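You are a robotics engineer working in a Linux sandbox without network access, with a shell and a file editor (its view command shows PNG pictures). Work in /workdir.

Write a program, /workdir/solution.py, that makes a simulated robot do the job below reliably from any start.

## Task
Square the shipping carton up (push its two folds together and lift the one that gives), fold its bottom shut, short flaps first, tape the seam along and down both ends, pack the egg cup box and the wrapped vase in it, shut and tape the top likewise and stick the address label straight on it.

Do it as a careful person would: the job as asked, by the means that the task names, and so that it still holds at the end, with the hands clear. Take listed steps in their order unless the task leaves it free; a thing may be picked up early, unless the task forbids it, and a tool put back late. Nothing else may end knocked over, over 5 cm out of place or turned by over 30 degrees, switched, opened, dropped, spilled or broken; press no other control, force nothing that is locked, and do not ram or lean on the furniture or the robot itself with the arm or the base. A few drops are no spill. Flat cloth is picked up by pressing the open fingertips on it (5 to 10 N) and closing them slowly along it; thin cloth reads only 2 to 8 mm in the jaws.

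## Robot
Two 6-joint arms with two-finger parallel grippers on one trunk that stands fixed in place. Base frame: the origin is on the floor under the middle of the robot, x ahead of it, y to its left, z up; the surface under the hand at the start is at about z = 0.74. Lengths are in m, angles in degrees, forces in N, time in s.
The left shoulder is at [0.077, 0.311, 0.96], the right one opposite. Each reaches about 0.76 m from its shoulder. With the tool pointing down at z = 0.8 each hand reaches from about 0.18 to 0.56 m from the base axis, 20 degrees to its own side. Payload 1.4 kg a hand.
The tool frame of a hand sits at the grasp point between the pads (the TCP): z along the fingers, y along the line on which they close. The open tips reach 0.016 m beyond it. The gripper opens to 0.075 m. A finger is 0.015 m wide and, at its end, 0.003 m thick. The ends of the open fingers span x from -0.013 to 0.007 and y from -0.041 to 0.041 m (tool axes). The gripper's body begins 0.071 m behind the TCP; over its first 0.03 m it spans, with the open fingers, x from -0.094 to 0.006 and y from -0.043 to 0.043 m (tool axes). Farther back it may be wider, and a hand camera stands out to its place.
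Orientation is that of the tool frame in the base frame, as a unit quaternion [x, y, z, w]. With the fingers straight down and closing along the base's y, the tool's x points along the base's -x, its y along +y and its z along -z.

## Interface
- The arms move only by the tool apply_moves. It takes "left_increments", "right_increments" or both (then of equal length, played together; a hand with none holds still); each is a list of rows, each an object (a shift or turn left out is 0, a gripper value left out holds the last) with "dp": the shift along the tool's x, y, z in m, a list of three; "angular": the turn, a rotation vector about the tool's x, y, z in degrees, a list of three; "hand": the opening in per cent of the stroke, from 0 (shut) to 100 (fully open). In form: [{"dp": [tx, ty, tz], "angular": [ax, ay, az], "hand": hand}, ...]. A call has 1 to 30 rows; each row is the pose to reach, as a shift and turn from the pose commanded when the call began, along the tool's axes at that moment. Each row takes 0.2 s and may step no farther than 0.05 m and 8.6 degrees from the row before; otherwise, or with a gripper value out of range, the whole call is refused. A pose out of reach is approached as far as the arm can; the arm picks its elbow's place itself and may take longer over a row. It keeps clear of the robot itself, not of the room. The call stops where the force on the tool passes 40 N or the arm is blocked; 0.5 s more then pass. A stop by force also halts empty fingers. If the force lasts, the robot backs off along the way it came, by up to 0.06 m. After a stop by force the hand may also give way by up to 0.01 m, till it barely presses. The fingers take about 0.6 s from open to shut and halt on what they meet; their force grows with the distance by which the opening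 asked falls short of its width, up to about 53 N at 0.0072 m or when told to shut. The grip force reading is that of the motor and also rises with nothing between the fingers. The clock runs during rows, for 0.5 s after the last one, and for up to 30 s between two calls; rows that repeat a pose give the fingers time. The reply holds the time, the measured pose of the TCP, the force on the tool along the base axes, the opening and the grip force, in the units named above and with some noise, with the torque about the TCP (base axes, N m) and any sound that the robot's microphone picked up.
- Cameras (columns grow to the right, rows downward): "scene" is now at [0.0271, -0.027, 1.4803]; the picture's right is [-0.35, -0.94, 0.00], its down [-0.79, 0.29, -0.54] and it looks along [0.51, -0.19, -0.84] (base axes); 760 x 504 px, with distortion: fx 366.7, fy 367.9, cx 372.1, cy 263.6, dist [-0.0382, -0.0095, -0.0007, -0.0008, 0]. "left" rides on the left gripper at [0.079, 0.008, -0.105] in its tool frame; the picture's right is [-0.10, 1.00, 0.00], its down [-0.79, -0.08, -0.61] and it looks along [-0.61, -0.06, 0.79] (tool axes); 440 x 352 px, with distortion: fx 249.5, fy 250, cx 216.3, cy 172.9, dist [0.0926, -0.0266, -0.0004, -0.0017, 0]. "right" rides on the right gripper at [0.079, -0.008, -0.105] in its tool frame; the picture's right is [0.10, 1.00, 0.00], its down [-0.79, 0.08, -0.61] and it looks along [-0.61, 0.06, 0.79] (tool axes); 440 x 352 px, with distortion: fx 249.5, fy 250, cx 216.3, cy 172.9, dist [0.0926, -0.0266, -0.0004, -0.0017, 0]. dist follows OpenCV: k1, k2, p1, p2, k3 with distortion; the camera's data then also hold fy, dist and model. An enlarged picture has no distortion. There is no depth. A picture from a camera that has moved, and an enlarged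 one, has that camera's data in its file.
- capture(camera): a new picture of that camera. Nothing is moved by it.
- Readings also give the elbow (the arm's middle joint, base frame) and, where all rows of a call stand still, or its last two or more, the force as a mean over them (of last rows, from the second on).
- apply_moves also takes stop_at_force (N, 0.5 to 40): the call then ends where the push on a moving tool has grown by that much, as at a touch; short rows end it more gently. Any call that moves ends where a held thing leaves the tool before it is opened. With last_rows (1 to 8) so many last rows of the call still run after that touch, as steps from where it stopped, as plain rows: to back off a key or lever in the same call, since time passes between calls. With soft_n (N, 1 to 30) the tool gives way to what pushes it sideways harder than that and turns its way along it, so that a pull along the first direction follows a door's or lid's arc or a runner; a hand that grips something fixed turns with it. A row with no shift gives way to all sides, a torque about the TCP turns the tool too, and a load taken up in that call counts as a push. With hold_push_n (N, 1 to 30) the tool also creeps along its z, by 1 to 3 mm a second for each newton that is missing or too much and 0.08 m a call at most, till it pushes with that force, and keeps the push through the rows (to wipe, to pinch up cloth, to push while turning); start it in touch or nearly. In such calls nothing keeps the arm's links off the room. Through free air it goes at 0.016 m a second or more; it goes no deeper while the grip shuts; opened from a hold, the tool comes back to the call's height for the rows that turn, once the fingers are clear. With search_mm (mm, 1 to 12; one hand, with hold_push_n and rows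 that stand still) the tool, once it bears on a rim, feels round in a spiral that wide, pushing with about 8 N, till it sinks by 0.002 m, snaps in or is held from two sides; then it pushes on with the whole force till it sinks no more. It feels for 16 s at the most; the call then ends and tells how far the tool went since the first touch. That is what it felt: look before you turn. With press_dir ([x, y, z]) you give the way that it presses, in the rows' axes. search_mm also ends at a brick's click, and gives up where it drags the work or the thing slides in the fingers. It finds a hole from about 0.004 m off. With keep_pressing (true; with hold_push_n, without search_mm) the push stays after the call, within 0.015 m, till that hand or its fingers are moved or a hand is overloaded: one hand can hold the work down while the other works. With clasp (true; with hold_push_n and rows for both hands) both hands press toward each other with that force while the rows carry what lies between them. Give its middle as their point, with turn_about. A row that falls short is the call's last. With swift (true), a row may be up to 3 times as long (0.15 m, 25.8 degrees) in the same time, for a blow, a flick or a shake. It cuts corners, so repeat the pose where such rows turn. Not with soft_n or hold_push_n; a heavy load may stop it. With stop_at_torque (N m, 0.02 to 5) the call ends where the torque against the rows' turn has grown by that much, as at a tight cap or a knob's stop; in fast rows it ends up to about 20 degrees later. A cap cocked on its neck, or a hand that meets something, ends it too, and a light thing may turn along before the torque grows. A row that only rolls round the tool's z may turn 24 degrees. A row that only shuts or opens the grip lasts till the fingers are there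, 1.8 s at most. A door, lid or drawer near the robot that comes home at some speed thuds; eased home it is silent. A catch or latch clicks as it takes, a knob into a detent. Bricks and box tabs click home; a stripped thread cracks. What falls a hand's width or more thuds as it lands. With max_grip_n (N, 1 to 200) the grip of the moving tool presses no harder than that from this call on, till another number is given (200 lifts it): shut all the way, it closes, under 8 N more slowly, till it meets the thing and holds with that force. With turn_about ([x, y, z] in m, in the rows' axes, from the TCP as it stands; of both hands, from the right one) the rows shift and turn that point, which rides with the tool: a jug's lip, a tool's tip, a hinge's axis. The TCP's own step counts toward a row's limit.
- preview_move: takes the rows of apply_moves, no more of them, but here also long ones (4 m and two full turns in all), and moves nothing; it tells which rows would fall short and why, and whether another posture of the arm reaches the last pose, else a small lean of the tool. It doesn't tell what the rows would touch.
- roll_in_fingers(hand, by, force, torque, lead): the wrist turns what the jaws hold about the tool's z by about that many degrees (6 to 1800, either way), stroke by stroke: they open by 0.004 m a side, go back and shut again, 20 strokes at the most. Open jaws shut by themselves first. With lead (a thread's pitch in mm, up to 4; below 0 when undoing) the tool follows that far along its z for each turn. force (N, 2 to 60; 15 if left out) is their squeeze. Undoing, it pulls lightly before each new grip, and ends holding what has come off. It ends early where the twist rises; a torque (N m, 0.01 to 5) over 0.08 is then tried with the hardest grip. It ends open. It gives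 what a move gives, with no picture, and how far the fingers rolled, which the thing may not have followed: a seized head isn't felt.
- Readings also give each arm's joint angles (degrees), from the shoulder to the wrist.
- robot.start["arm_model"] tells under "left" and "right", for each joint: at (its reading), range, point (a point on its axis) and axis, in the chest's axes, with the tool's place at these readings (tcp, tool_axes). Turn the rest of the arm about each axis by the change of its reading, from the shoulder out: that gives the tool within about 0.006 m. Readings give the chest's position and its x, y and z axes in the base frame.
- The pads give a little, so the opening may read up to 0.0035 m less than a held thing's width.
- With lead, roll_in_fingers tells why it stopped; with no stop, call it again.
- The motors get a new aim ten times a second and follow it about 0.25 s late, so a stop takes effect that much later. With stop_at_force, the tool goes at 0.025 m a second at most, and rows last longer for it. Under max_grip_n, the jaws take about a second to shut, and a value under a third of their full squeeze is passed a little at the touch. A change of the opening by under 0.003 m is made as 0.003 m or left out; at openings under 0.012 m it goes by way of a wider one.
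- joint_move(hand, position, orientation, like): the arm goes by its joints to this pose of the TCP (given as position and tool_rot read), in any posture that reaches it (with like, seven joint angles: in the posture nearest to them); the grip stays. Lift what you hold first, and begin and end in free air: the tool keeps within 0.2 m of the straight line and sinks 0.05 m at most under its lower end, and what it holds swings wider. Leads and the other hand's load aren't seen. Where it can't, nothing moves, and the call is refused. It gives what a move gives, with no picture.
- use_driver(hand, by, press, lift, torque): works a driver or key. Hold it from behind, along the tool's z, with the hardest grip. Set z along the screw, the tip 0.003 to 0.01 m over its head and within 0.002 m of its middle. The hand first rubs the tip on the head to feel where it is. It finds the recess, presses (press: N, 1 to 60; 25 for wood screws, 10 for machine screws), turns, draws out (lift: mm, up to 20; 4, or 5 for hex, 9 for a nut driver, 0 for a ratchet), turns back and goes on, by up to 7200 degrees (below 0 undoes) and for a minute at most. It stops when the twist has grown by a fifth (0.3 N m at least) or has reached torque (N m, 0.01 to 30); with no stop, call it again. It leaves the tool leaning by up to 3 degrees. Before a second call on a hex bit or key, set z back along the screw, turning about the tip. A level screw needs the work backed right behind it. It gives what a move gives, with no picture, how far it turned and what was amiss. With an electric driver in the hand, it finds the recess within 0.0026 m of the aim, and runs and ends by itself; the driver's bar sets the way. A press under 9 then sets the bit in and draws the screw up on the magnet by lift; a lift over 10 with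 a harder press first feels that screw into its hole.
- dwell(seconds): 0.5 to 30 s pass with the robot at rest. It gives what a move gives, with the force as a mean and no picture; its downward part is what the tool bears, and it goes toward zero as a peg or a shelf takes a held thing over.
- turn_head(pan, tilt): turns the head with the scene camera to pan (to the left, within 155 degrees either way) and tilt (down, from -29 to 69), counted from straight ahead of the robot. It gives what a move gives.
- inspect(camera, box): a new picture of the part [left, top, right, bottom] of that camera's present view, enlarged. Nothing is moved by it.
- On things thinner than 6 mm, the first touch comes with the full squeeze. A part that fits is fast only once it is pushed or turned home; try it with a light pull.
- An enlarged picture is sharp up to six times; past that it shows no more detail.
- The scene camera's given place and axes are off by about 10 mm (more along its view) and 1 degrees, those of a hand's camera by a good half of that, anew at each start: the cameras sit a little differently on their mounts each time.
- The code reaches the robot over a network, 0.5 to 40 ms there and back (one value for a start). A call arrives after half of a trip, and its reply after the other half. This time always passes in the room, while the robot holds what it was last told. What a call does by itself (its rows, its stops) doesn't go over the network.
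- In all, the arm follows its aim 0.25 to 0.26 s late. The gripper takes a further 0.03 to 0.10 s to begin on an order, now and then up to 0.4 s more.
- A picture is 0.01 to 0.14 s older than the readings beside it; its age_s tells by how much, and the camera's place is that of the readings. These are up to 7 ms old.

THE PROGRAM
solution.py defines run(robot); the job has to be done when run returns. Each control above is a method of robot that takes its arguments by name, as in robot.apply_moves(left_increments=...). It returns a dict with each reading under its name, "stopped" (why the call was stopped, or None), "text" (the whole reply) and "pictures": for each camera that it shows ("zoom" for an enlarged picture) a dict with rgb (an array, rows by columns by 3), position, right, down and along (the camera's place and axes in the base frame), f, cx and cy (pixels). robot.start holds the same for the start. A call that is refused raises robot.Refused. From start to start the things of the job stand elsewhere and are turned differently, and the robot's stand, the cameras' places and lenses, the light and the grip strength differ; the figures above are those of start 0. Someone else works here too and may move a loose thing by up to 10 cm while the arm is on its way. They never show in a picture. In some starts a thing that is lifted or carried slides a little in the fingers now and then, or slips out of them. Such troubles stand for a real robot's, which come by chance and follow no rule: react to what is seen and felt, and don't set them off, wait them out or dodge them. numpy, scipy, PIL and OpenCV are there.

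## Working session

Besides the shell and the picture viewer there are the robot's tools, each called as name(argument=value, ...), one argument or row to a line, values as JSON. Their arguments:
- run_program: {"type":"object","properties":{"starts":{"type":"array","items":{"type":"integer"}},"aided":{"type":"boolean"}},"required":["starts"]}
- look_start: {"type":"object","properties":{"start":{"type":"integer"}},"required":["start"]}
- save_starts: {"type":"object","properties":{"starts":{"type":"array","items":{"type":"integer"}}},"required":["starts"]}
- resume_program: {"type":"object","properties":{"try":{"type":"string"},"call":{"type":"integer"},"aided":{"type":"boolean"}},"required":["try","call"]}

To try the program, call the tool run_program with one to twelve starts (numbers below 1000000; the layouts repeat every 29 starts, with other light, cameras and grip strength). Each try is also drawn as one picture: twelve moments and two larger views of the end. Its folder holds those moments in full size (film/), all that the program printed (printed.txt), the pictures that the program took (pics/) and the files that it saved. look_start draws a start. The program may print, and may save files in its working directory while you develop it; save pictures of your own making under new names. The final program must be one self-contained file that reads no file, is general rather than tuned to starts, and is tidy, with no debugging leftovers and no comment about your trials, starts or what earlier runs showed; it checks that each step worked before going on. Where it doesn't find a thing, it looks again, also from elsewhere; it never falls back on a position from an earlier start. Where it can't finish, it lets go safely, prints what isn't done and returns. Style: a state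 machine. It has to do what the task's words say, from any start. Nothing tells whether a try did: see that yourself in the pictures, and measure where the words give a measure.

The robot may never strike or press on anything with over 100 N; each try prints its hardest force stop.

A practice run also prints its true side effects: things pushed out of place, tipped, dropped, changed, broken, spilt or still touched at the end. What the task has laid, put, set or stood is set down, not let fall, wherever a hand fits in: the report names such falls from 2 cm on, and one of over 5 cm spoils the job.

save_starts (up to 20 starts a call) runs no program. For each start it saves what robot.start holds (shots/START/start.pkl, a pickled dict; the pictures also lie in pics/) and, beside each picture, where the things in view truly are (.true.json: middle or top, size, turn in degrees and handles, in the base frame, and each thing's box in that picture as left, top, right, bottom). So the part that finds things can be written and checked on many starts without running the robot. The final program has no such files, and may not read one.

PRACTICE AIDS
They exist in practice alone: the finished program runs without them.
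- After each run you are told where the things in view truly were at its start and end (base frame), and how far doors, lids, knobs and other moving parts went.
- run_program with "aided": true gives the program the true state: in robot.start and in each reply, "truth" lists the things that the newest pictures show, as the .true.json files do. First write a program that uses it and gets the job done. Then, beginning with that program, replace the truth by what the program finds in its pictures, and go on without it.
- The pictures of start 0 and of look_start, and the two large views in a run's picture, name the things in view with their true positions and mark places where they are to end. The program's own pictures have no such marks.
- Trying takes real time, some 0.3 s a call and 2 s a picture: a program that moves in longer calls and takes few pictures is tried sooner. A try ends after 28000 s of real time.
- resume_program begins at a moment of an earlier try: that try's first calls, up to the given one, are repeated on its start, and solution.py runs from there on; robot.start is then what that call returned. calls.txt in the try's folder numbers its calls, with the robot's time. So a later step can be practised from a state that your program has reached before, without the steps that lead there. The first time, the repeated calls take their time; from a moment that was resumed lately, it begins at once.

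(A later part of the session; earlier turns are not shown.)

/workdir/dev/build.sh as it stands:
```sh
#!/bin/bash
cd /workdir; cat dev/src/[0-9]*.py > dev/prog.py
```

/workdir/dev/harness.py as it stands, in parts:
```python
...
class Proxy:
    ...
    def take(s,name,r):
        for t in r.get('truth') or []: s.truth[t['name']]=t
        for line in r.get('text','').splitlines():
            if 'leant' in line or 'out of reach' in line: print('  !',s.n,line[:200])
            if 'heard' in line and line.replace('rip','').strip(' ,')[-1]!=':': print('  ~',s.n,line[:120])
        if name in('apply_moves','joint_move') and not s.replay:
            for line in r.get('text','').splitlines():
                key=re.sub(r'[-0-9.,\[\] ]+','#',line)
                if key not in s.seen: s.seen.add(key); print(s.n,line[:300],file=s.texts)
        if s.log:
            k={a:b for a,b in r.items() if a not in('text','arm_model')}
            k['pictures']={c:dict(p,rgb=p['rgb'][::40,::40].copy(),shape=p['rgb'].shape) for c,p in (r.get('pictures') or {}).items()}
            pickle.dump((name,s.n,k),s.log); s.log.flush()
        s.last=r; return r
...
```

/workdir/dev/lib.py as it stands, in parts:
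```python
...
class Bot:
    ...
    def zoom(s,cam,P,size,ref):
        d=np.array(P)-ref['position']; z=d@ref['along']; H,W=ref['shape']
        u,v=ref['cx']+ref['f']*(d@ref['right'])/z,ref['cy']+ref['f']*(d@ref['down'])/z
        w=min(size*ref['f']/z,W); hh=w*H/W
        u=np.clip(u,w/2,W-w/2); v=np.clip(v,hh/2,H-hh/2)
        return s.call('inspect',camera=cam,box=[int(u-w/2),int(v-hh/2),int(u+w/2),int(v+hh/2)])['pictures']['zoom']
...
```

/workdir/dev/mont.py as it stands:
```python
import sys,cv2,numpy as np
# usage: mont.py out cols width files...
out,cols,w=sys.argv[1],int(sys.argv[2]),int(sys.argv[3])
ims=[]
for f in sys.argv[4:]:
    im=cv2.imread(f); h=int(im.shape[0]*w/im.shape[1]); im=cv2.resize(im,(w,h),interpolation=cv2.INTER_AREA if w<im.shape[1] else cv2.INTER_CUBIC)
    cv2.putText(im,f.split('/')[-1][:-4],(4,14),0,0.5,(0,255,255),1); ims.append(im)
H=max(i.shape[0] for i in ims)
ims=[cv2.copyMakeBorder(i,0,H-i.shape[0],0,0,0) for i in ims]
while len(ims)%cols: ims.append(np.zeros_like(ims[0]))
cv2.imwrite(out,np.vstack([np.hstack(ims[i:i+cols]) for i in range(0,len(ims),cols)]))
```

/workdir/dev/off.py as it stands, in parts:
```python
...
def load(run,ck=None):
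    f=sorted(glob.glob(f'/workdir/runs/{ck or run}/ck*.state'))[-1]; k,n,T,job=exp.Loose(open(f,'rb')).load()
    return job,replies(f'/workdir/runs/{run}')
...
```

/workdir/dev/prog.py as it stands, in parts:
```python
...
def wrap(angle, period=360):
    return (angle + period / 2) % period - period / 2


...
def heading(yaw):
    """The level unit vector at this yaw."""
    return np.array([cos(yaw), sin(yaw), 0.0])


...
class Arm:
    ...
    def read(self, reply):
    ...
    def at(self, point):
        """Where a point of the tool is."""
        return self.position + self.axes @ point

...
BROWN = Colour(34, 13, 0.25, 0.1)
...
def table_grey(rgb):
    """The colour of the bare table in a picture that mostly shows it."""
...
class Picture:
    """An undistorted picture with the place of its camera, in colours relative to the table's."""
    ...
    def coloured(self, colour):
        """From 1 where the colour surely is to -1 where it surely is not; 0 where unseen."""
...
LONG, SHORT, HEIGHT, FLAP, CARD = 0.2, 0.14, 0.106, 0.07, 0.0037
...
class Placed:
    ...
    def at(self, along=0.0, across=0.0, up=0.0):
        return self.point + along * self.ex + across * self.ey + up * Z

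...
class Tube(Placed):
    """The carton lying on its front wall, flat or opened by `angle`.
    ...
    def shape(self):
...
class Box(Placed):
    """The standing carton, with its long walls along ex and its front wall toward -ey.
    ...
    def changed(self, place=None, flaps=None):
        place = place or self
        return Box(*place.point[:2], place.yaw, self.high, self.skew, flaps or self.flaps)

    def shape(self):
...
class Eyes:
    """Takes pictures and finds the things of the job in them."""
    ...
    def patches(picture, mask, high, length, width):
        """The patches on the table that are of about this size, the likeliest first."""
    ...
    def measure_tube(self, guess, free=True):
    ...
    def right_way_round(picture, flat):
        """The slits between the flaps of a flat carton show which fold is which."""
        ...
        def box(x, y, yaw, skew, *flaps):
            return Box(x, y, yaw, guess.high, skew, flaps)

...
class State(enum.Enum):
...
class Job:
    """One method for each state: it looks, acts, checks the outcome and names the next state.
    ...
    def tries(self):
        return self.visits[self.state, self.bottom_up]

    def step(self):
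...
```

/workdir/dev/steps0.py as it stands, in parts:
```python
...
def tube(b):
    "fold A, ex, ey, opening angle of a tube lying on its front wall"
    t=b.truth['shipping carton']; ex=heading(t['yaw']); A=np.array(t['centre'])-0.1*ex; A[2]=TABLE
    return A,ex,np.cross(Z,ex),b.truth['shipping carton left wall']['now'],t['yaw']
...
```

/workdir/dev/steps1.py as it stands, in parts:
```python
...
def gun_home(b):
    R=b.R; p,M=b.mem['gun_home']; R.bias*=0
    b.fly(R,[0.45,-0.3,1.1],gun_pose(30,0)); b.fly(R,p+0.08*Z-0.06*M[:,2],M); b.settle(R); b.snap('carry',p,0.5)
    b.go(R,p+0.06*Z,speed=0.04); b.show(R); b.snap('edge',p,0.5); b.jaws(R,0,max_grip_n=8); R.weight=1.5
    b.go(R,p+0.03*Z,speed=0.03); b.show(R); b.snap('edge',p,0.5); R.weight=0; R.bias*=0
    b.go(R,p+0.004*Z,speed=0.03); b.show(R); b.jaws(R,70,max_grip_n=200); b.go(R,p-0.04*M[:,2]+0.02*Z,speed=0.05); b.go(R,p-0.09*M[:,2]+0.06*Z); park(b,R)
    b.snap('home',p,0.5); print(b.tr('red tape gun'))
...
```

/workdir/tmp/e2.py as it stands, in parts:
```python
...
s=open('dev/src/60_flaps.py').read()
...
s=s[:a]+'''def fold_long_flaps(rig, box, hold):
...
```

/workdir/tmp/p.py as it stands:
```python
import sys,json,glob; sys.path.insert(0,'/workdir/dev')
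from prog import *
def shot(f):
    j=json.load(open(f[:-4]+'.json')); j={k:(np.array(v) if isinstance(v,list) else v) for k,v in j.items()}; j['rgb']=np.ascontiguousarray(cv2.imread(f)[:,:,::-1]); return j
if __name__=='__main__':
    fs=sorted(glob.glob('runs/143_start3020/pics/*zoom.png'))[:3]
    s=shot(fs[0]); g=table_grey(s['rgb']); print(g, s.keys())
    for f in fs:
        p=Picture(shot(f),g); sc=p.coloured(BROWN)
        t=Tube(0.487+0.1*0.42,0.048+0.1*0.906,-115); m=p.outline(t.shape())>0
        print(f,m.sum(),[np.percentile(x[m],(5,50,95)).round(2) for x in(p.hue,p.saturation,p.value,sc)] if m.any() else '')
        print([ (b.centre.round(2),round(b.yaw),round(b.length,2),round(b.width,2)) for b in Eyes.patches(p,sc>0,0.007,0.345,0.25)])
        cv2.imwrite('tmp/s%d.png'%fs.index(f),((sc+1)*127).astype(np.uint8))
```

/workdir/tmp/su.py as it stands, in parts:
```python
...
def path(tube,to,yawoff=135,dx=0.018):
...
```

View /workdir/tmp/c.png

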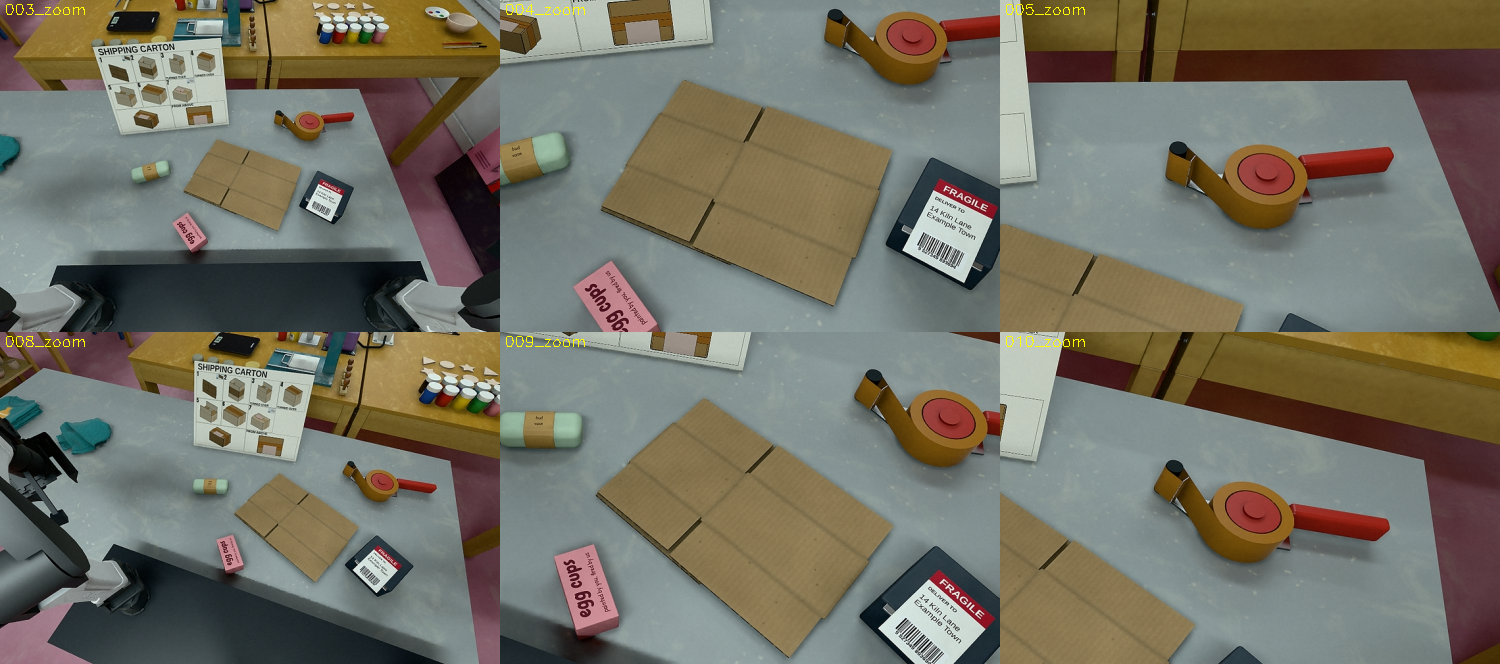

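View /workdir/tmp/d.png

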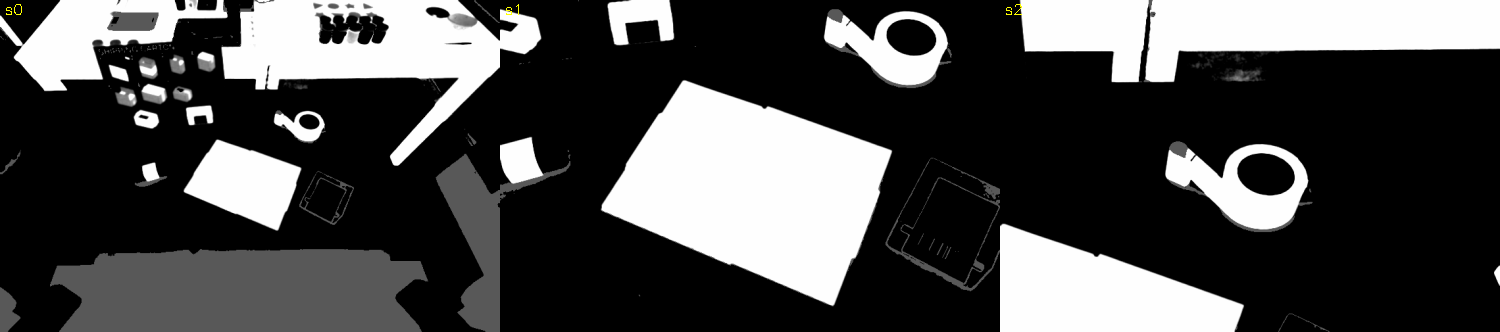

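```bash
cd /workdir; cat > tmp/q.py <<'E'
import sys; sys.path.insert(0,'/workdir/tmp')
from p import *
for run in ['143_start3020','143_start3012','143_start3016','143_start3021','142_start3001']:
    fs=sorted(glob.glob(f'runs/{run}/pics/*zoom.png'),key=lambda n:int(n.split('/')[-1].split('_')[0]))
    g=table_grey(shot(fs[0])['rgb'])
    for f in ([fs[1],fs[4],fs[7]] if '3020' in run else [fs[1]]):
        p=Picture(shot(f),g); sc=p.coloured(BROWN); b=Eyes.patches(p,sc>0,0.007,0.345,0.25)[0]
        gs=Tube(*(b.centre-0.17*heading(b.yaw))[:2],b.yaw)
        fit=p.fit(sc,lambda *v:Tube(*v).shape(),(*gs.point[:2],gs.yaw,2),(0.03,0.03,10,0.1))
        t=Eyes.right_way_round(p,Tube(*fit.values))
        print(f,round(b.length,3),round(b.width,3),fit.values.round(3),round(fit.fill,2),round(fit.spill,2),t.centre.round(3),round(t.yaw))
E
timeout 100 python3 tmp/q.py; grep -n -E '^== |^!!' runs/143_start3015/trace.txt | sed -n '20,75p' | cut -c1-90 | tr '\n' ';'; echo; grep -E 'find_gun|^!!' runs/143_start3023/trace.txt | cut -c1-80 | head -12; grep -B4 'held thing left' runs/143_start3023/trace.txt | cut -c1-130 | head -3;  grep 'thud' runs/143_start30*/trace.txt | cut -c1-140
```

```text
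runs/143_start3020/pics/004_zoom.png 0.361 0.27 [ 0.408 -0.162 66.762  2.054] 1.0 0.25 [ 0.475 -0.006  0.74 ] -113
runs/143_start3020/pics/009_zoom.png 0.36 0.269 [ 0.405 -0.164 66.386  2.056] 1.0 0.23 [ 0.473 -0.009  0.74 ] -114
runs/143_start3020/pics/013_zoom.png 0.36 0.271 [ 0.413 -0.157 67.08   2.076] 1.0 0.24 [ 0.479 -0.001  0.74 ] -113
runs/143_start3012/pics/004_zoom.png 0.352 0.263 [ 0.456 -0.192 75.6    2.019] 1.0 0.02 [ 0.498 -0.027  0.74 ] -104
runs/143_start3016/pics/004_zoom.png 0.343 0.255 [ 0.385 -0.246 80.078  2.008] 0.99 0.0 [ 0.415 -0.078  0.74 ] -100
runs/143_start3021/pics/004_zoom.png 0.345 0.257 [ 0.366 -0.178 73.78   2.046] 0.99 0.0 [ 0.413 -0.015  0.74 ] -106
runs/142_start3001/pics/005_zoom.png 0.34 0.253 [ 0.295 -0.09  51.731  1.993] 0.97 0.0 [0.4   0.044 0.74 ] -128
271:== REACH_GUN 280;276:== TAKE_GUN 284;292:== SET_GUN 299;307:== TAPE_UP 313;316:== TAPE_ALONG 321;330:== TAPE_OVER 334;338:== TAPE_DOWN 341;346:== CUT_TAPE 348;351:== CHECK_TAPE 352;360:== LAY_GUN 360;375:== TURN_OVER 374;402:== TURN_OVER 401;405:== FETCH2 403;419:== PACK2 416;432:== FETCH2 428;447:== PACK2 442;459:== FETCH2 453;464:== FOLD_SHORT2 457;499:== FOLD_LONG2 492;535:== REACH_GUN2 528;540:== TAKE_GUN2 532;558:!! the move was stopped: stopped in row 7 (right hand): the held thing left the tool; ;559:== REACH_GUN2 551;564:== TAKE_GUN2 555;579:== SET_GUN2 569;581:== FOLD_LONG2 570;602:!! the left hand cannot reach [ 0.41 -0.14  0.91];603:== FOLD_LONG2 589;626:== REACH_GUN2 612;631:== TAKE_GUN2 616;646:== SET_GUN2 630;648:== FOLD_LONG2 631;699:== REACH_GUN2 682;704:== TAKE_GUN2 686;721:== SET_GUN2 702;723:== FOLD_LONG2 703;776:== REACH_GUN2 756;781:== TAKE_GUN2 760;798:== SET_GUN2 776;810:== TAPE_UP2 787;820:== TAPE_ALONG2 796;851:== TAPE_OVER2 826;858:== TAPE_DOWN2 832;873:==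 CUT_TAPE2 846;878:== CHECK_TAPE2 850;886:== FOLD_LONG2 857;937:== REACH_GUN2 908;942:== TAKE_GUN2 912;959:== SET_GUN2 928;972:== TAPE_UP2 940;982:== TAPE_ALONG2 949;1012:== TAPE_OVER2 978;1019:== TAPE_DOWN2 984;1034:== CUT_TAPE2 998;1039:== CHECK_TAPE2 1002;1047:== FOLD_LONG2 1009;
35 find_gun ([0.737, -0.318], -113) 
!! the fingers landed on the egg cup box
227 find_gun ([0.737, -0.318], -113) 
238 find_gun ([0.731, -0.317], -115) 
249 find_gun ([0.725, -0.316], -116) 
262 find_gun ([0.722, -0.315], -117) 
275 find_gun ([0.718, -0.315], -117) 
311 find_gun ([0.72, -0.302], -119) 
!! the move was stopped: stopped in row 9 (right hand): the held thing left the 
!! the tape gun is not to be seen
364 find_gun ([0.886, -0.443], -87) 
!! the right hand cannot reach [ 0.88 -0.47  0.79]
336 recover:2376 | l [0.392,0.013,0.943] d[2,-2,3] r1 F[-2,1,6] w59.4
337 recover:2376 | l [0.372,0.025,0.971] d[-1,0,-7] r1 F[0,0,-1] w59.4
338 recover:2376 | l [0.366,0.027,1.063] d[2,-1,-8] r1 F[-2,2,-3] w59.4
runs/143_start3015/trace.txt:235 approach:2116 | r [0.579,-0.121,0.98] d[0,-1,0] r0 F[0,0,0] w0.0 ~ thud
runs/143_start3022/trace.txt:542 lay_gun:2039 | r [0.611,-0.474,0.92] d[0,0,1] r0 F[0,1,0] w0.0 ~ thud
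runs/143_start3023/trace.txt:334 approach:2116 | r [0.593,-0.079,0.961] d[0,0,0] r0 F[0,-1,-1] w0.0 ~ thud
```

```bash
cd /workdir; for s in 3012 3013 3014 3016 3017 3018 3019 3021 3022; do python3 - <<E
import cv2,glob
f=sorted(glob.glob('runs/143_start$s/film/*.png'))[-1]
im=cv2.imread(f); h,w=im.shape[:2]
cv2.imwrite('tmp/e$s.png',im[int(.12*h):int(.75*h),int(.3*w):int(.93*w)])
E
done; python3 dev/mont.py tmp/c.png 3 500 tmp/e30*.png; sed -n 60,157p dev/src/60*.py
```

```text
    They bind on the short flaps' edges at first; the push learnt for that is dropped again.  If
    only one flap is still upright, the other hand backs the carton at its wall.
    """
    def tip(arm, inward, up, force=0.0):
        angle, out = max(0, atan2(inward, up)), arm.side * box.ey
        point = box.at(up=box.high + 0.003 + up) + (0.075 + 0.002 * cos(angle) - inward) * out
        push = -force * (cos(angle) * out + sin(angle) * Z)
        if arm is backing:
            off = max(-inward, up - 0.046, 0)
            point = box.at(up=box.high - 0.015 + 3 * max(off - 0.025, 0)) + (0.0765 + off) * out
            push = push * (1, 1, 0)
        return Goal(point, aim(box.yaw - 48 * arm.side, 35), 0, push, TIP)

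    def tips(*pose):
        return {arm: tip(arm, *pose) for arm in rig.arms}

    front, back = box.flaps[2:]
    backing = (rig.right if front > back else rig.left) if min(front, back) < min(25, max(front, back) - 20) else None
    rig.fly(tips(-0.04, 0.1))
    rig.move(tips(-0.025, 0.046))
    rig.settle(*rig.arms)
    rig.track(tips(-0.01, 0.046), tips(0, 0.046), speed=0.04)
    free = {arm: arm.bias for arm in rig.arms}
    rig.track(tips(0.008, 0.046, 3), tips(0.02, 0.045, 5), tips(0.032, 0.04, 5.5), tips(0.041, 0.031, 5.5),
              tries=2, speed=0.04)
    for leg, kept in ((tips(0.047, 0.021, 6), 0.5), (tips(0.049, 0.011, 6.5), 0.3)):
        for arm in rig.arms:
            arm.bias = free[arm] + kept * (arm.bias - free[arm])
        rig.move(leg, speed=0.04)
    rig.track(tips(0.049, 0.002, 6.5), tries=2, speed=0.04)
    rig.move(tips(0.049, 0, 8))
    rig.wait(hold)
    short = max(arm.at(TIP)[2] for arm in rig.arms) - TABLE - box.high
    rig.relax()
    rig.move(tips(0.046, 0.012, 2), tips(0.04, 0.03), tips(0.02, 0.06), tips(-0.04, 0.09), speed=0.08)
    rig.rest()
    return short


def swing(rig, box, to, force):
    """Take the shut carton between two fingertips and slide it round till it stands as `to` does.

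    The hands are rolled, so that their cameras pass over the label feeder.
    """
    def tip(arm, yaw, pitch, part, off=0.0, press=0.0, up=0.0):
        place = box.toward(to, part)
        return Goal(place.at(0, arm.side * (0.0765 + off), box.high - 0.05 + up),
                    aim(place.yaw - yaw * arm.side, pitch, -70 * arm.side), 0, -arm.side * press * place.ey, TIP)

    def room(arm, stance):
        goals = [tip(arm, *stance, part, *pose) for part in (0, 1) for pose in ((), (0.05, 0, 0.1))]
        return min(4, *(arm.room(goal.point, goal.axes, TIP) for goal in goals))

    def tips(*pose):
        return {arm: tip(arm, *stance, *pose) for arm, stance in stances.items()}

    choices = (58, 45), (50, 45), (42, 45), (42, 35), (34, 35), (26, 35), (70, 45)
    stances = {arm: max(choices, key=lambda stance: room(arm, stance)) for arm in rig.arms}
    rig.fly(tips(0, 0.05, 0, 0.1))
    rig.move(tips(0, 0.025))
    rig.settle(*rig.arms)
    rig.move(tips(0), tips(0, 0, force), speed=0.04)
    rig.track(*[tips(part, 0, force) for part in (0.25, 0.5, 0.75, 1, 1)], speed=0.06, turn=20, bearing=True)
    rig.move(tips(1), tips(1, 0.025), speed=0.05)
    rig.relax()
    rig.move(tips(1, 0.05, 0, 0.1))
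    rig.rest()


def turn_over(rig, box):
    """Lift the carton between two fingertips on its long walls and roll it onto its taped bottom."""
    def tip(arm, pitch, high, angle, off=0.0, force=0.0, lean=12):
        way = cos(pitch) * box.ex - sin(pitch) * Z
        return Goal(box.at(0, arm.side * (0.0745 + off), high),
                    frame(sin(lean) * way - arm.side * cos(lean) * box.ey,
                          x=cos(325 - angle) * box.ex + sin(325 - angle) * Z),
                    0, force * (0.047 * Z - arm.side * box.ey), TIP)

    def room(arm, pitch):
        goals = tip(arm, pitch, before, 0, 0.02), tip(arm, pitch, 0.155, 30), tip(arm, pitch, after, 180, 0.02)
        return min(arm.room(goal.point, goal.axes, TIP) for goal in goals) - abs(pitch - 50) / 20

    def tips(*pose, **more):
        return {arm: tip(arm, pitch, *pose, **more) for arm, pitch in pitches.items()}

    before, after, force = 0.106, 0.075, 9.5
    pitches = {arm: max(range(20, 81, 5), key=lambda pitch: room(arm, pitch)) for arm in rig.arms}
    rig.fly(tips(0.2, 0, 0.05, lean=30))
    rig.move(tips(before + 0.02, 0, 0.025, lean=20), tips(before, 0, 0.015))
    rig.settle(*rig.arms)
    rig.move(tips(before, 0), tips(before, 0, 0, force), speed=0.04)
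    rig.move(*[tips(high, angle, 0, force) for high, angle in (
        (0.13, 0), (0.155, 30), (0.155, 90), (0.15, 150), (0.125, 180), (after + 0.015, 180))], speed=0.06, turn=25)
    rig.move(tips(after - 0.002, 180, 0, force), tips(after, 180), tips(after, 180, 0.02), speed=0.04)
    rig.relax()
    rig.move(tips(after + 0.04, 175, 0.03, lean=20), tips(0.2, 120, 0.05, lean=30))
    rig.rest()
```

View /workdir/tmp/c.png

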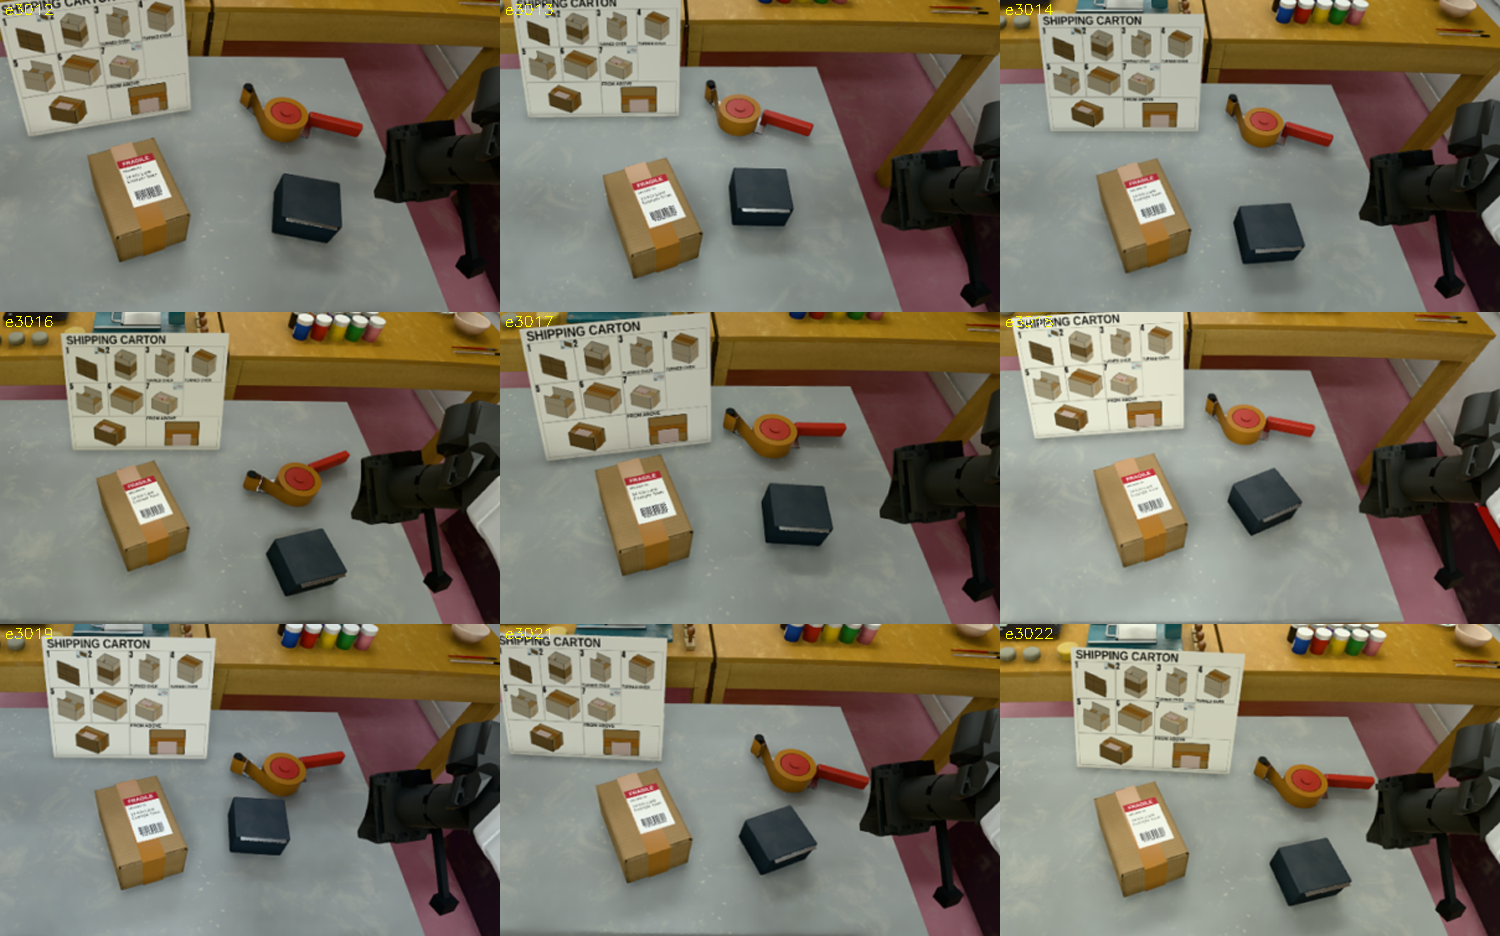

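```bash
cd /workdir; python3 - <<'E'
import sys; sys.path.insert(0,'dev'); from ed import sub
sub('48','''        if fit.fill < 0.9 or fit.spill > 0.15 or not -10 < fit.values[3] < 130:
''','''        if fit.fill < 0.9 or fit.spill > (0.15 if free else 0.5) or not -10 < fit.values[3] < 130:
''')
sub('48','''    def measure_tube(self, guess, free=True):
''','''    def measure_tube(self, guess, free=True):
        """The lying carton; a flat one gets more leeway, as it is sought before the cameras are calibrated."""
''')
E
sh dev/build.sh; python3 dev/unused.py; cat dev/prog.py > solution.py; cat >> solution.py <<'E'


def run(robot):
    job = Job(robot)
    while job.state is State.SURVEY and job.tries() < 2:
        job.step()
    print(job.state, dict(job.visits), job.eyes.mounts["scene"].round(3))
    if job.feeder:
        print(job.tube.point.round(3), job.tube.at(0.1).round(3), job.tube.yaw, job.feeder.point.round(3), job.gun_home.point.round(3))
E
awk '/== FOLD_LONG2 492/{f=1} f' runs/143_start3015/trace.txt | grep -E 'find_box|measure_box|^==|^!!' | cut -c1-170 | head -42; python3 dev/mont.py tmp/c.png 3 500 runs/143_start3015/film/0[6-9]* runs/143_start3015/film/1*
```

```text
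def run
local shape part
local shape part
long lines []
== FOLD_LONG2 492
493 find_box ([0.411, 0.005], -89) skew 2.0 flaps [90.0, 90.0, 3.0, -4.0] 
507 find_box ([0.441, -0.012], -26) skew 3.0 flaps [83.0, 87.0, 44.0, -3.0] 
528 find_box ([0.442, -0.015], 154) skew 2.0 flaps [90.0, 89.0, 53.0, 48.0] 
== REACH_GUN2 528
== TAKE_GUN2 532
!! the move was stopped: stopped in row 7 (right hand): the held thing left the tool; the commanded pose is now the measured one
== REACH_GUN2 551
== TAKE_GUN2 555
== SET_GUN2 569
570 find_box ([0.441, -0.014], 154) skew 1.0 flaps [81.0, 81.0, 53.0, 85.0] 
== FOLD_LONG2 570
584 find_box ([0.445, -0.005], 160) skew 1.0 flaps [80.0, 78.0, 53.0, 90.0] 
!! the left hand cannot reach [ 0.41 -0.14  0.91]
== FOLD_LONG2 589
590 find_box ([0.445, -0.005], -20) skew 1.0 flaps [77.0, 77.0, 86.0, 87.0] 
612 find_box ([0.457, 0.03], -19) skew 0.0 flaps [81.0, 82.0, 86.0, 50.0] 
== REACH_GUN2 612
== TAKE_GUN2 616
== SET_GUN2 630
631 find_box ([0.456, 0.031], -19) skew 0.0 flaps [81.0, 81.0, 87.0, 50.0] 
== FOLD_LONG2 631
643 find_box ([0.456, 0.03], -19) skew 0.0 flaps [80.0, 80.0, 88.0, 50.0] 
658 find_box ([0.446, -0.002], -28) skew 0.0 flaps [81.0, 81.0, 88.0, 50.0] 
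682 find_box ([0.466, 0.032], -28) skew 0.0 flaps [82.0, 83.0, 86.0, 51.0] 
== REACH_GUN2 682
== TAKE_GUN2 686
== SET_GUN2 702
703 find_box ([0.466, 0.032], -28) skew 1.0 flaps [83.0, 83.0, 87.0, 51.0] 
== FOLD_LONG2 703
717 find_box ([0.466, 0.032], -28) skew 1.0 flaps [83.0, 83.0, 87.0, 51.0] 
732 find_box ([0.446, -0.004], -28) skew 1.0 flaps [81.0, 82.0, 88.0, 51.0] 
756 find_box ([0.462, 0.028], -26) skew 1.0 flaps [83.0, 82.0, 85.0, 48.0] 
== REACH_GUN2 756
== TAKE_GUN2 760
== SET_GUN2 776
777 find_box ([0.463, 0.028], -26) skew 1.0 flaps [83.0, 83.0, 88.0, 48.0] 
== TAPE_UP2 787
== TAPE_ALONG2 796
== TAPE_OVER2 826
== TAPE_DOWN2 832
== CUT_TAPE2 846
```

View /workdir/tmp/c.png

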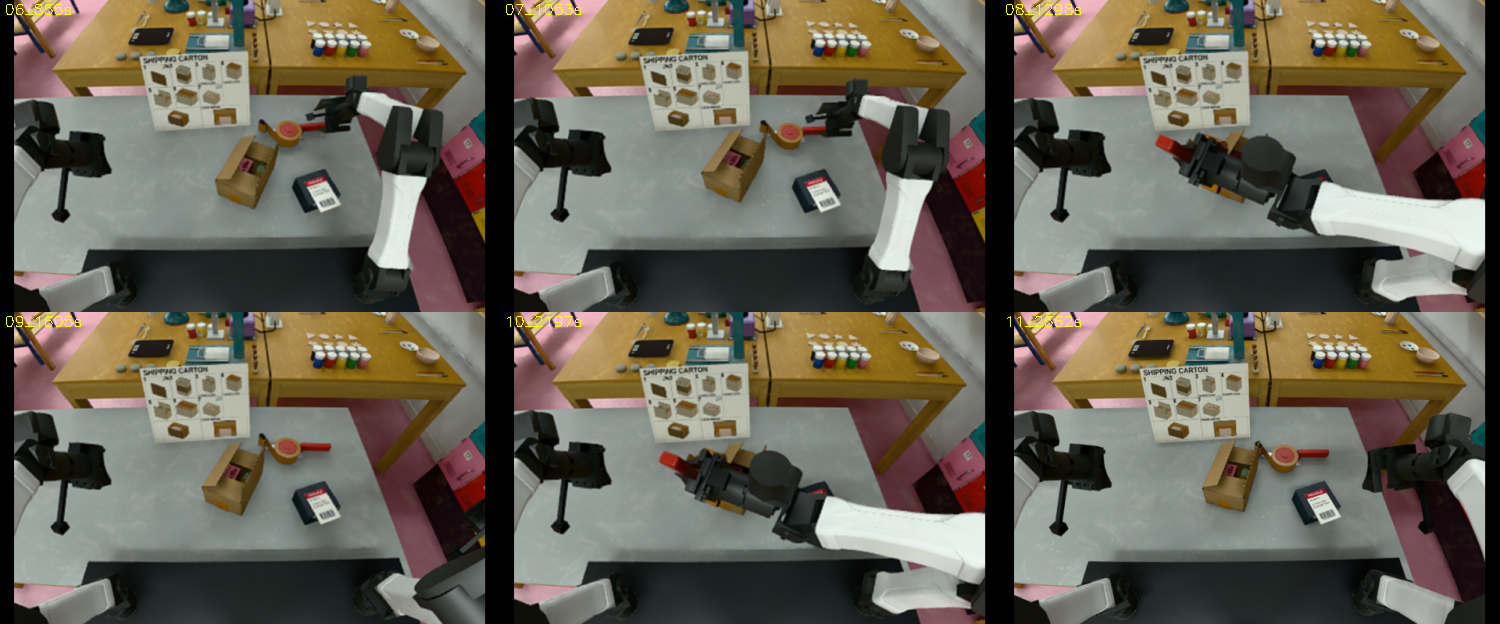

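resume_program(
  try="143_start3020",
  call=0,
)

```text
refused: call: 1 to 327 in that try
```

```bash
cd /workdir; cp dev/prog.py solution.py
```

```text
(no output)
```

```bash
cd /workdir; python3 - <<'E'
import sys; sys.path.insert(0,'dev'); from ed import sub
sub('90','''        before, self.box = self.box, self.box.changed(flaps=(90, 90, 30, 30))
''','''        before = self.box if self.tries() > 1 else self.box.changed(flaps=(90, 90, 0, 0))
        self.box = before.changed(flaps=(90, 90, 30, 30))
''')
sub('45','''    def shape(self):
        along, across = (LONG / 2 + 0.002)''','''    def facing(self, yaw):
        """The same carton, described from the end that is nearer to this yaw."""
        if abs(wrap(self.yaw - yaw)) < 120:
            return self
        flaps = [self.flaps[index] for index in (1, 0, 3, 2)]
        return Box(*self.point[:2], wrap(self.yaw + 180), self.high, self.skew, flaps)

    def shape(self):
        along, across = (LONG / 2 + 0.002)''')
sub('48','''        return box if quality > 0.72 else None
''','''        return box.facing(guess.yaw) if quality > 0.72 else None
''')
E
sh dev/build.sh; python3 dev/unused.py; diff tmp/prog_143.py dev/prog.py
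python3 - <<'E'
import sys; sys.path.insert(0,'dev')
from prog import *
b=Box(0.44,-0.01,154,0.11,2,(80,85,53,10)); f=b.facing(-26)
srt=lambda s:np.array(sorted(map(tuple,np.vstack(s).round(5))))
print(f.yaw,f.flaps,np.abs(srt(b.shape())-srt(f.shape())).max(), b.facing(140) is b)
E
grep -h -A3 -E '^== FOLD_LONG' runs/14[23]_start30*/trace.txt | head -0
cat dev/prog.py > solution.py; cat >> solution.py <<'E'


def run(robot):
    import pickle
    first = pickle.load(open("/workdir/shots/3020/start.pkl", "rb")) if False else pickle.loads(bytes.fromhex(START))

    class Resumed:
        Refused = robot.Refused
        start = {**first, **robot.start, "pictures": first["pictures"]}

        def __getattr__(self, name):
            return getattr(robot, name)

    job = Job(Resumed())
    while job.state is State.SURVEY and job.tries() < 1:
        job.step()
    print(job.state, dict(job.visits), job.eyes.mounts["scene"].round(3))
    if job.feeder:
        print(job.tube.at(0.1).round(3), job.tube.yaw, job.feeder.point.round(3), job.gun_home.centre.round(3))
E
```

```text
def run
local shape part
local shape part
long lines []
805a806,812
>     def facing(self, yaw):
>         """The same carton, described from the end that is nearer to this yaw."""
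>         if abs(wrap(self.yaw - yaw)) < 120:
>             return self
>         flaps = [self.flaps[index] for index in (1, 0, 3, 2)]
>         return Box(*self.point[:2], wrap(self.yaw + 180), self.high, self.skew, flaps)
> 
1005a1013
>         """The lying carton; a flat one gets more leeway, as it is sought before the cameras are calibrated."""
1012c1020
<         if fit.fill < 0.9 or fit.spill > 0.15 or not -10 < fit.values[3] < 130:
---
>         if fit.fill < 0.9 or fit.spill > (0.15 if free else 0.5) or not -10 < fit.values[3] < 130:
1076c1084
<         return box if quality > 0.72 else None
---
>         return box.facing(guess.yaw) if quality > 0.72 else None
2507c2515,2516
<         before, self.box = self.box, self.box.changed(flaps=(90, 90, 30, 30))
---
>         before = self.box if self.tries() > 1 else self.box.changed(flaps=(90, 90, 0, 0))
>         self.box = before.changed(flaps=(90, 90, 30, 30))
-26.0 (85, 80, 10, 53) 0.0 True
```

save_starts(
  starts=[3020],
)

```text
shots/3020: start.pkl, pics/000_scene.true.json, pics/000_right.true.json, pics/000_left.true.json
```

```bash
cd /workdir; python3 - <<'E'
import pickle,numpy as np
s=pickle.load(open('shots/3020/start.pkl','rb'))
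small={'arm_model':s['arm_model'],'pictures':{k:dict(f=v['f'],cx=v['cx'],cy=v['cy'],rgb=np.zeros(v['rgb'].shape[:2]+(0,),np.uint8)) for k,v in s['pictures'].items()}}
t=open('solution.py').read().replace('pickle.load(open("/workdir/shots/3020/start.pkl", "rb")) if False else ','')
open('solution.py','w').write(t+'\n\nSTART = "%s"\n'%pickle.dumps(small).hex())
E
python3 -c "import solution"; grep -n 'robot.start' dev/prog.py
```

```text
325:            arm.read(robot.start)
945:                       for name, shot in rig.robot.start["pictures"].items()}
```

resume_program(
  try="143_start3020",
  call=1,
)

```text
start 3020: the program ran to its end; ended at 45 s after 32 calls; force stops 0; side effects: none; picture: runs/145_start3020/film.png
truly, at the start (base frame, m): egg cup box middle [0.269, 0.146, 0.763], turned 38.0 degrees; shipping carton inside top [0.445, 0.068, 0.813], turned -115.0 degrees; wrapped vase middle [0.483, 0.301, 0.762], turned -72.0 degrees; address label middle [0.348, -0.254, 0.815], turned -122.0 degrees; shipping carton right bottom flap middle [0.339, -0.07, 0.744], turned to -0.0 degrees (shut 90.0, open 0.0); shipping carton back bottom flap middle [0.348, -0.041, 0.751], turned to 0.0 degrees (shut 90.0, open 0.0); shipping carton back wall middle [0.429, -0.079, 0.751], turned to 178.0 degrees (shut 90.0, open 0.0); label feeder middle [0.37, -0.268, 0.777], turned -122.0 degrees; shipping carton left bottom flap middle [0.423, 0.111, 0.748], turned to 0.0 degrees (shut 90.0, open 0.0); shipping carton front bottom flap middle [0.407, 0.086, 0.742], turned to 0.0 degrees (shut 90.0, open 0.0); shipping carton back top flap middle [0.51, -0.116, 0.751], turned to 0.0 degrees (shut 90.0, open 0.0); shipping carton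 left wall middle [0.5, 0.076, 0.748], turned to 2.0 degrees (shut 90.0, open 0.0); shipping carton front top flap middle [0.568, 0.011, 0.742], turned to 0.0 degrees (shut 90.0, open 0.0); shipping carton left top flap middle [0.577, 0.04, 0.748], turned to 0.0 degrees (shut 90.0, open 0.0); red tape gun middle [0.694, -0.299, 0.769], turned 97.0 degrees
truly, at the end (base frame, m): egg cup box middle [0.269, 0.146, 0.763], turned 38.0 degrees; shipping carton inside top [0.445, 0.068, 0.813], turned -115.0 degrees; wrapped vase middle [0.483, 0.301, 0.762], turned -72.0 degrees; address label middle [0.348, -0.254, 0.815], turned -122.0 degrees; label feeder middle [0.37, -0.268, 0.777], turned -122.0 degrees; shipping carton left bottom flap middle [0.423, 0.111, 0.748], turned to 0.0 degrees (shut 90.0, open 0.0); shipping carton right wall middle [0.416, -0.106, 0.744], turned to 2.0 degrees (shut 90.0, open 0.0); shipping carton front bottom flap middle [0.407, 0.086, 0.742], turned to 0.0 degrees (shut 90.0, open 0.0); shipping carton right bottom flap middle [0.339, -0.07, 0.744], turned to -0.0 degrees (shut 90.0, open 0.0); shipping carton back wall middle [0.429, -0.079, 0.751], turned to 178.0 degrees (shut 90.0, open 0.0); shipping carton back top flap middle [0.51, -0.116, 0.751], turned to 0.0 degrees (shut 90.0, open 0.0); shipping carton back bottom flap middle [0.348, -0.041, 0.751], turned to 0.0 degrees (shut 90.0, open 0.0); shipping carton left wall middle [0.5, 0.076, 0.748], turned to 2.0 degrees (shut 90.0, open 0.0); red tape gun middle [0.694, -0.299, 0.769], turned 97.0 degrees
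truly, parts that move: shipping carton right bottom flap turns from 90 (shut) to 0 (open) degrees: -0 at the start, -0 to -0 on the way, -0 at the end; shipping carton back bottom flap turns from 90 (shut) to 0 (open) degrees: 0 at the start, 0 to 0 on the way, 0 at the end; shipping carton back wall turns from 90 (shut) to 0 (open) degrees: 178 at the start, 178 to 178 on the way, 178 at the end; shipping carton left bottom flap turns from 90 (shut) to 0 (open) degrees: 0 at the start, 0 to 0 on the way, 0 at the end; shipping carton front bottom flap turns from 90 (shut) to 0 (open) degrees: 0 at the start, 0 to 0 on the way, 0 at the end; shipping carton back top flap turns from 90 (shut) to 0 (open) degrees: 0 at the start, 0 to 0 on the way, 0 at the end; shipping carton left wall turns from 90 (shut) to 0 (open) degrees: 2 at the start, 2 to 2 on the way, 2 at the end; shipping carton front top flap turns from 90 (shut) to 0 (open) degrees: 0 at the start, 0 to 0 on the way, 0 at the end
Trouble while trying to find the things: the left hand is held off its way.
State.SURVEY {(<State.SURVEY: 'find the things'>, True): 1} [0. 0. 0. 0. 0. 0.]
```

```bash
cd /workdir; cp dev/prog.py solution.py
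```

```text
(no output)
```

```bash
cd /workdir; cut -c1-170 runs/145_start3020/calls.txt | head -40; sed -n 312,335p dev/prog.py; grep -n -B22 -A3 'held off its way' dev/prog.py; grep -n -A32 '^class Arm' dev/prog.py
```

```text
1 3.0 s apply_moves
2 3.7 s apply_moves
3 4.9 s turn_head
4 4.9 s inspect
5 5.0 s inspect
6 5.2 s inspect
7 9.2 s apply_moves
8 9.2 s inspect
9 12.2 s apply_moves
10 12.2 s inspect
11 14.8 s apply_moves
12 18.1 s apply_moves
13 18.2 s inspect
14 21.2 s apply_moves
15 21.2 s inspect
16 23.9 s apply_moves
17 28.0 s apply_moves
18 28.1 s inspect
19 28.1 s inspect
20 29.1 s apply_moves
21 29.2 s inspect
22 29.2 s inspect
23 30.6 s apply_moves
24 31.8 s apply_moves
25 32.5 s joint_move
26 34.0 s apply_moves
27 35.0 s apply_moves
28 36.5 s apply_moves
29 40.6 s apply_moves
30 41.6 s apply_moves
31 42.3 s joint_move
32 43.5 s apply_moves
33 45.0 s apply_moves
# -------------------------------------------------------------------------------------- motion

class Rig:
    """Moves both arms along legs; a leg is a dict that gives some arms a Goal each."""

    ROW_TIME, ROWS, ROW_SHIFT, ROW_TURN, ROW_FORCE = 0.2, 28, 0.046, 8, 4
    ASTRAY = 0.075

    def __init__(self, robot):
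        self.robot = robot
        self.left, self.right = self.arms = Arm("left"), Arm("right")
        self.sounds = collections.Counter()
        for arm in self.arms:
            arm.read(robot.start)
            arm.sent = arm.reading[1]
            arm.stay()

    def call(self, name, **arguments):
        try:
            reply = getattr(self.robot, name)(**arguments)
        except self.robot.Refused as refusal:
            raise Trouble(f"{name} was refused: {refusal}") from refusal
        if "left_position" in reply:
            for arm in self.arms:
344-
345-    def wait(self, seconds):
346-        self.call("dwell", seconds=seconds)
347-
348-    def move(self, *legs, speed=0.15, turn=35, by_joints=False, **options):
349-        """Play the legs one after the other, in straight lines or by the joints."""
350-        arms = [arm for arm in self.arms if any(arm in leg for leg in legs)]
351-        rows = {arm: [] for arm in arms}
352-        plan = {arm: (arm.wanted, arm.wrench) for arm in arms}
353-        for leg in legs:
354-            paths = {arm: Path(arm, *plan[arm], leg.get(arm, Goal(push=None)), by_joints)
355-                     for arm in arms}
356-            count = max(path.rows_needed(speed, turn) for path in paths.values())
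357-            for arm, path in paths.items():
358-                rows[arm] += [path.row(i / count) for i in range(1, count + 1)]
359-                plan[arm] = path.end, path.wrenches[1]
360-        commands = {arm: self._lead(arm, rows[arm]) for arm in arms}
361-        for arm in arms:
362-            arm.wanted, arm.wrench = plan[arm]
363-        self._send(commands, options)
364-        for arm in arms:
365-            if norm(arm.lag()) > self.ASTRAY:
366:                raise Trouble(f"the {arm.name} hand is held off its way")
367-
368-    @staticmethod
369-    def _lead(arm, rows):
111:class Arm:
112-    """Kinematics and give of one arm, and what it was last told.
113-
114-    Joints: base yaw, shoulder, elbow, wrist pitch, wrist yaw, roll.  They are springs with
115-    friction, so the pose sent leads the pose wanted by the deflection that the wanted push, the
116-    load and the friction need, plus a bias learnt from the readings.
117-    """
118-
119-    UPPER, FORE, FORE_OFFSET, WRIST, TOOL, TOOL_OFFSET, SHOULDER = (
120-        0.264, 0.245, 0.06, 0.074, 0.1664, 0.044, 0.02)
121-    STIFFNESS = np.radians([80, 80, 80, 10, 10, 10.0])
122-    FRICTION = np.array([0.2, 1.0, 0.7, 0.8, 0.75, 0.75])
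123-
124-    def __init__(self, name):
125-        self.name = name
126-        self.side = 1 if name == "left" else -1
127-        self.base = self.read_base = np.array([0.06, 0.3 * self.side, 0.96])
128-        self.offsets = np.zeros(6)
129-        inward, outward = 100, 140
130-        self.low = np.array([-(inward if self.side > 0 else outward), -88, 21, -88, -88, -118.0])
131-        self.high = np.array([outward if self.side > 0 else inward, 118, 175, 88, 88, 118.0])
132-        self.adrift = False
133-        self.carry()
134-
135-    def carry(self, weight=0.0, at=TCP, rests=None):
136-        """Note the weight that the hand carries, and where it rests with it."""
137-        self.weight, self.weight_at = weight, at
138-        self.rests = rests or Goal([0.33, 0.36 * self.side, 1.0], aim(-10 * self.side, 55))
139-
140-    def read(self, reply):
141-        self.posture = j = reply[f"{self.name}_joint angles"]
142-        side = self.side
143-        self.reading = (np.array(reply[f"{self.name}_position"]),
```

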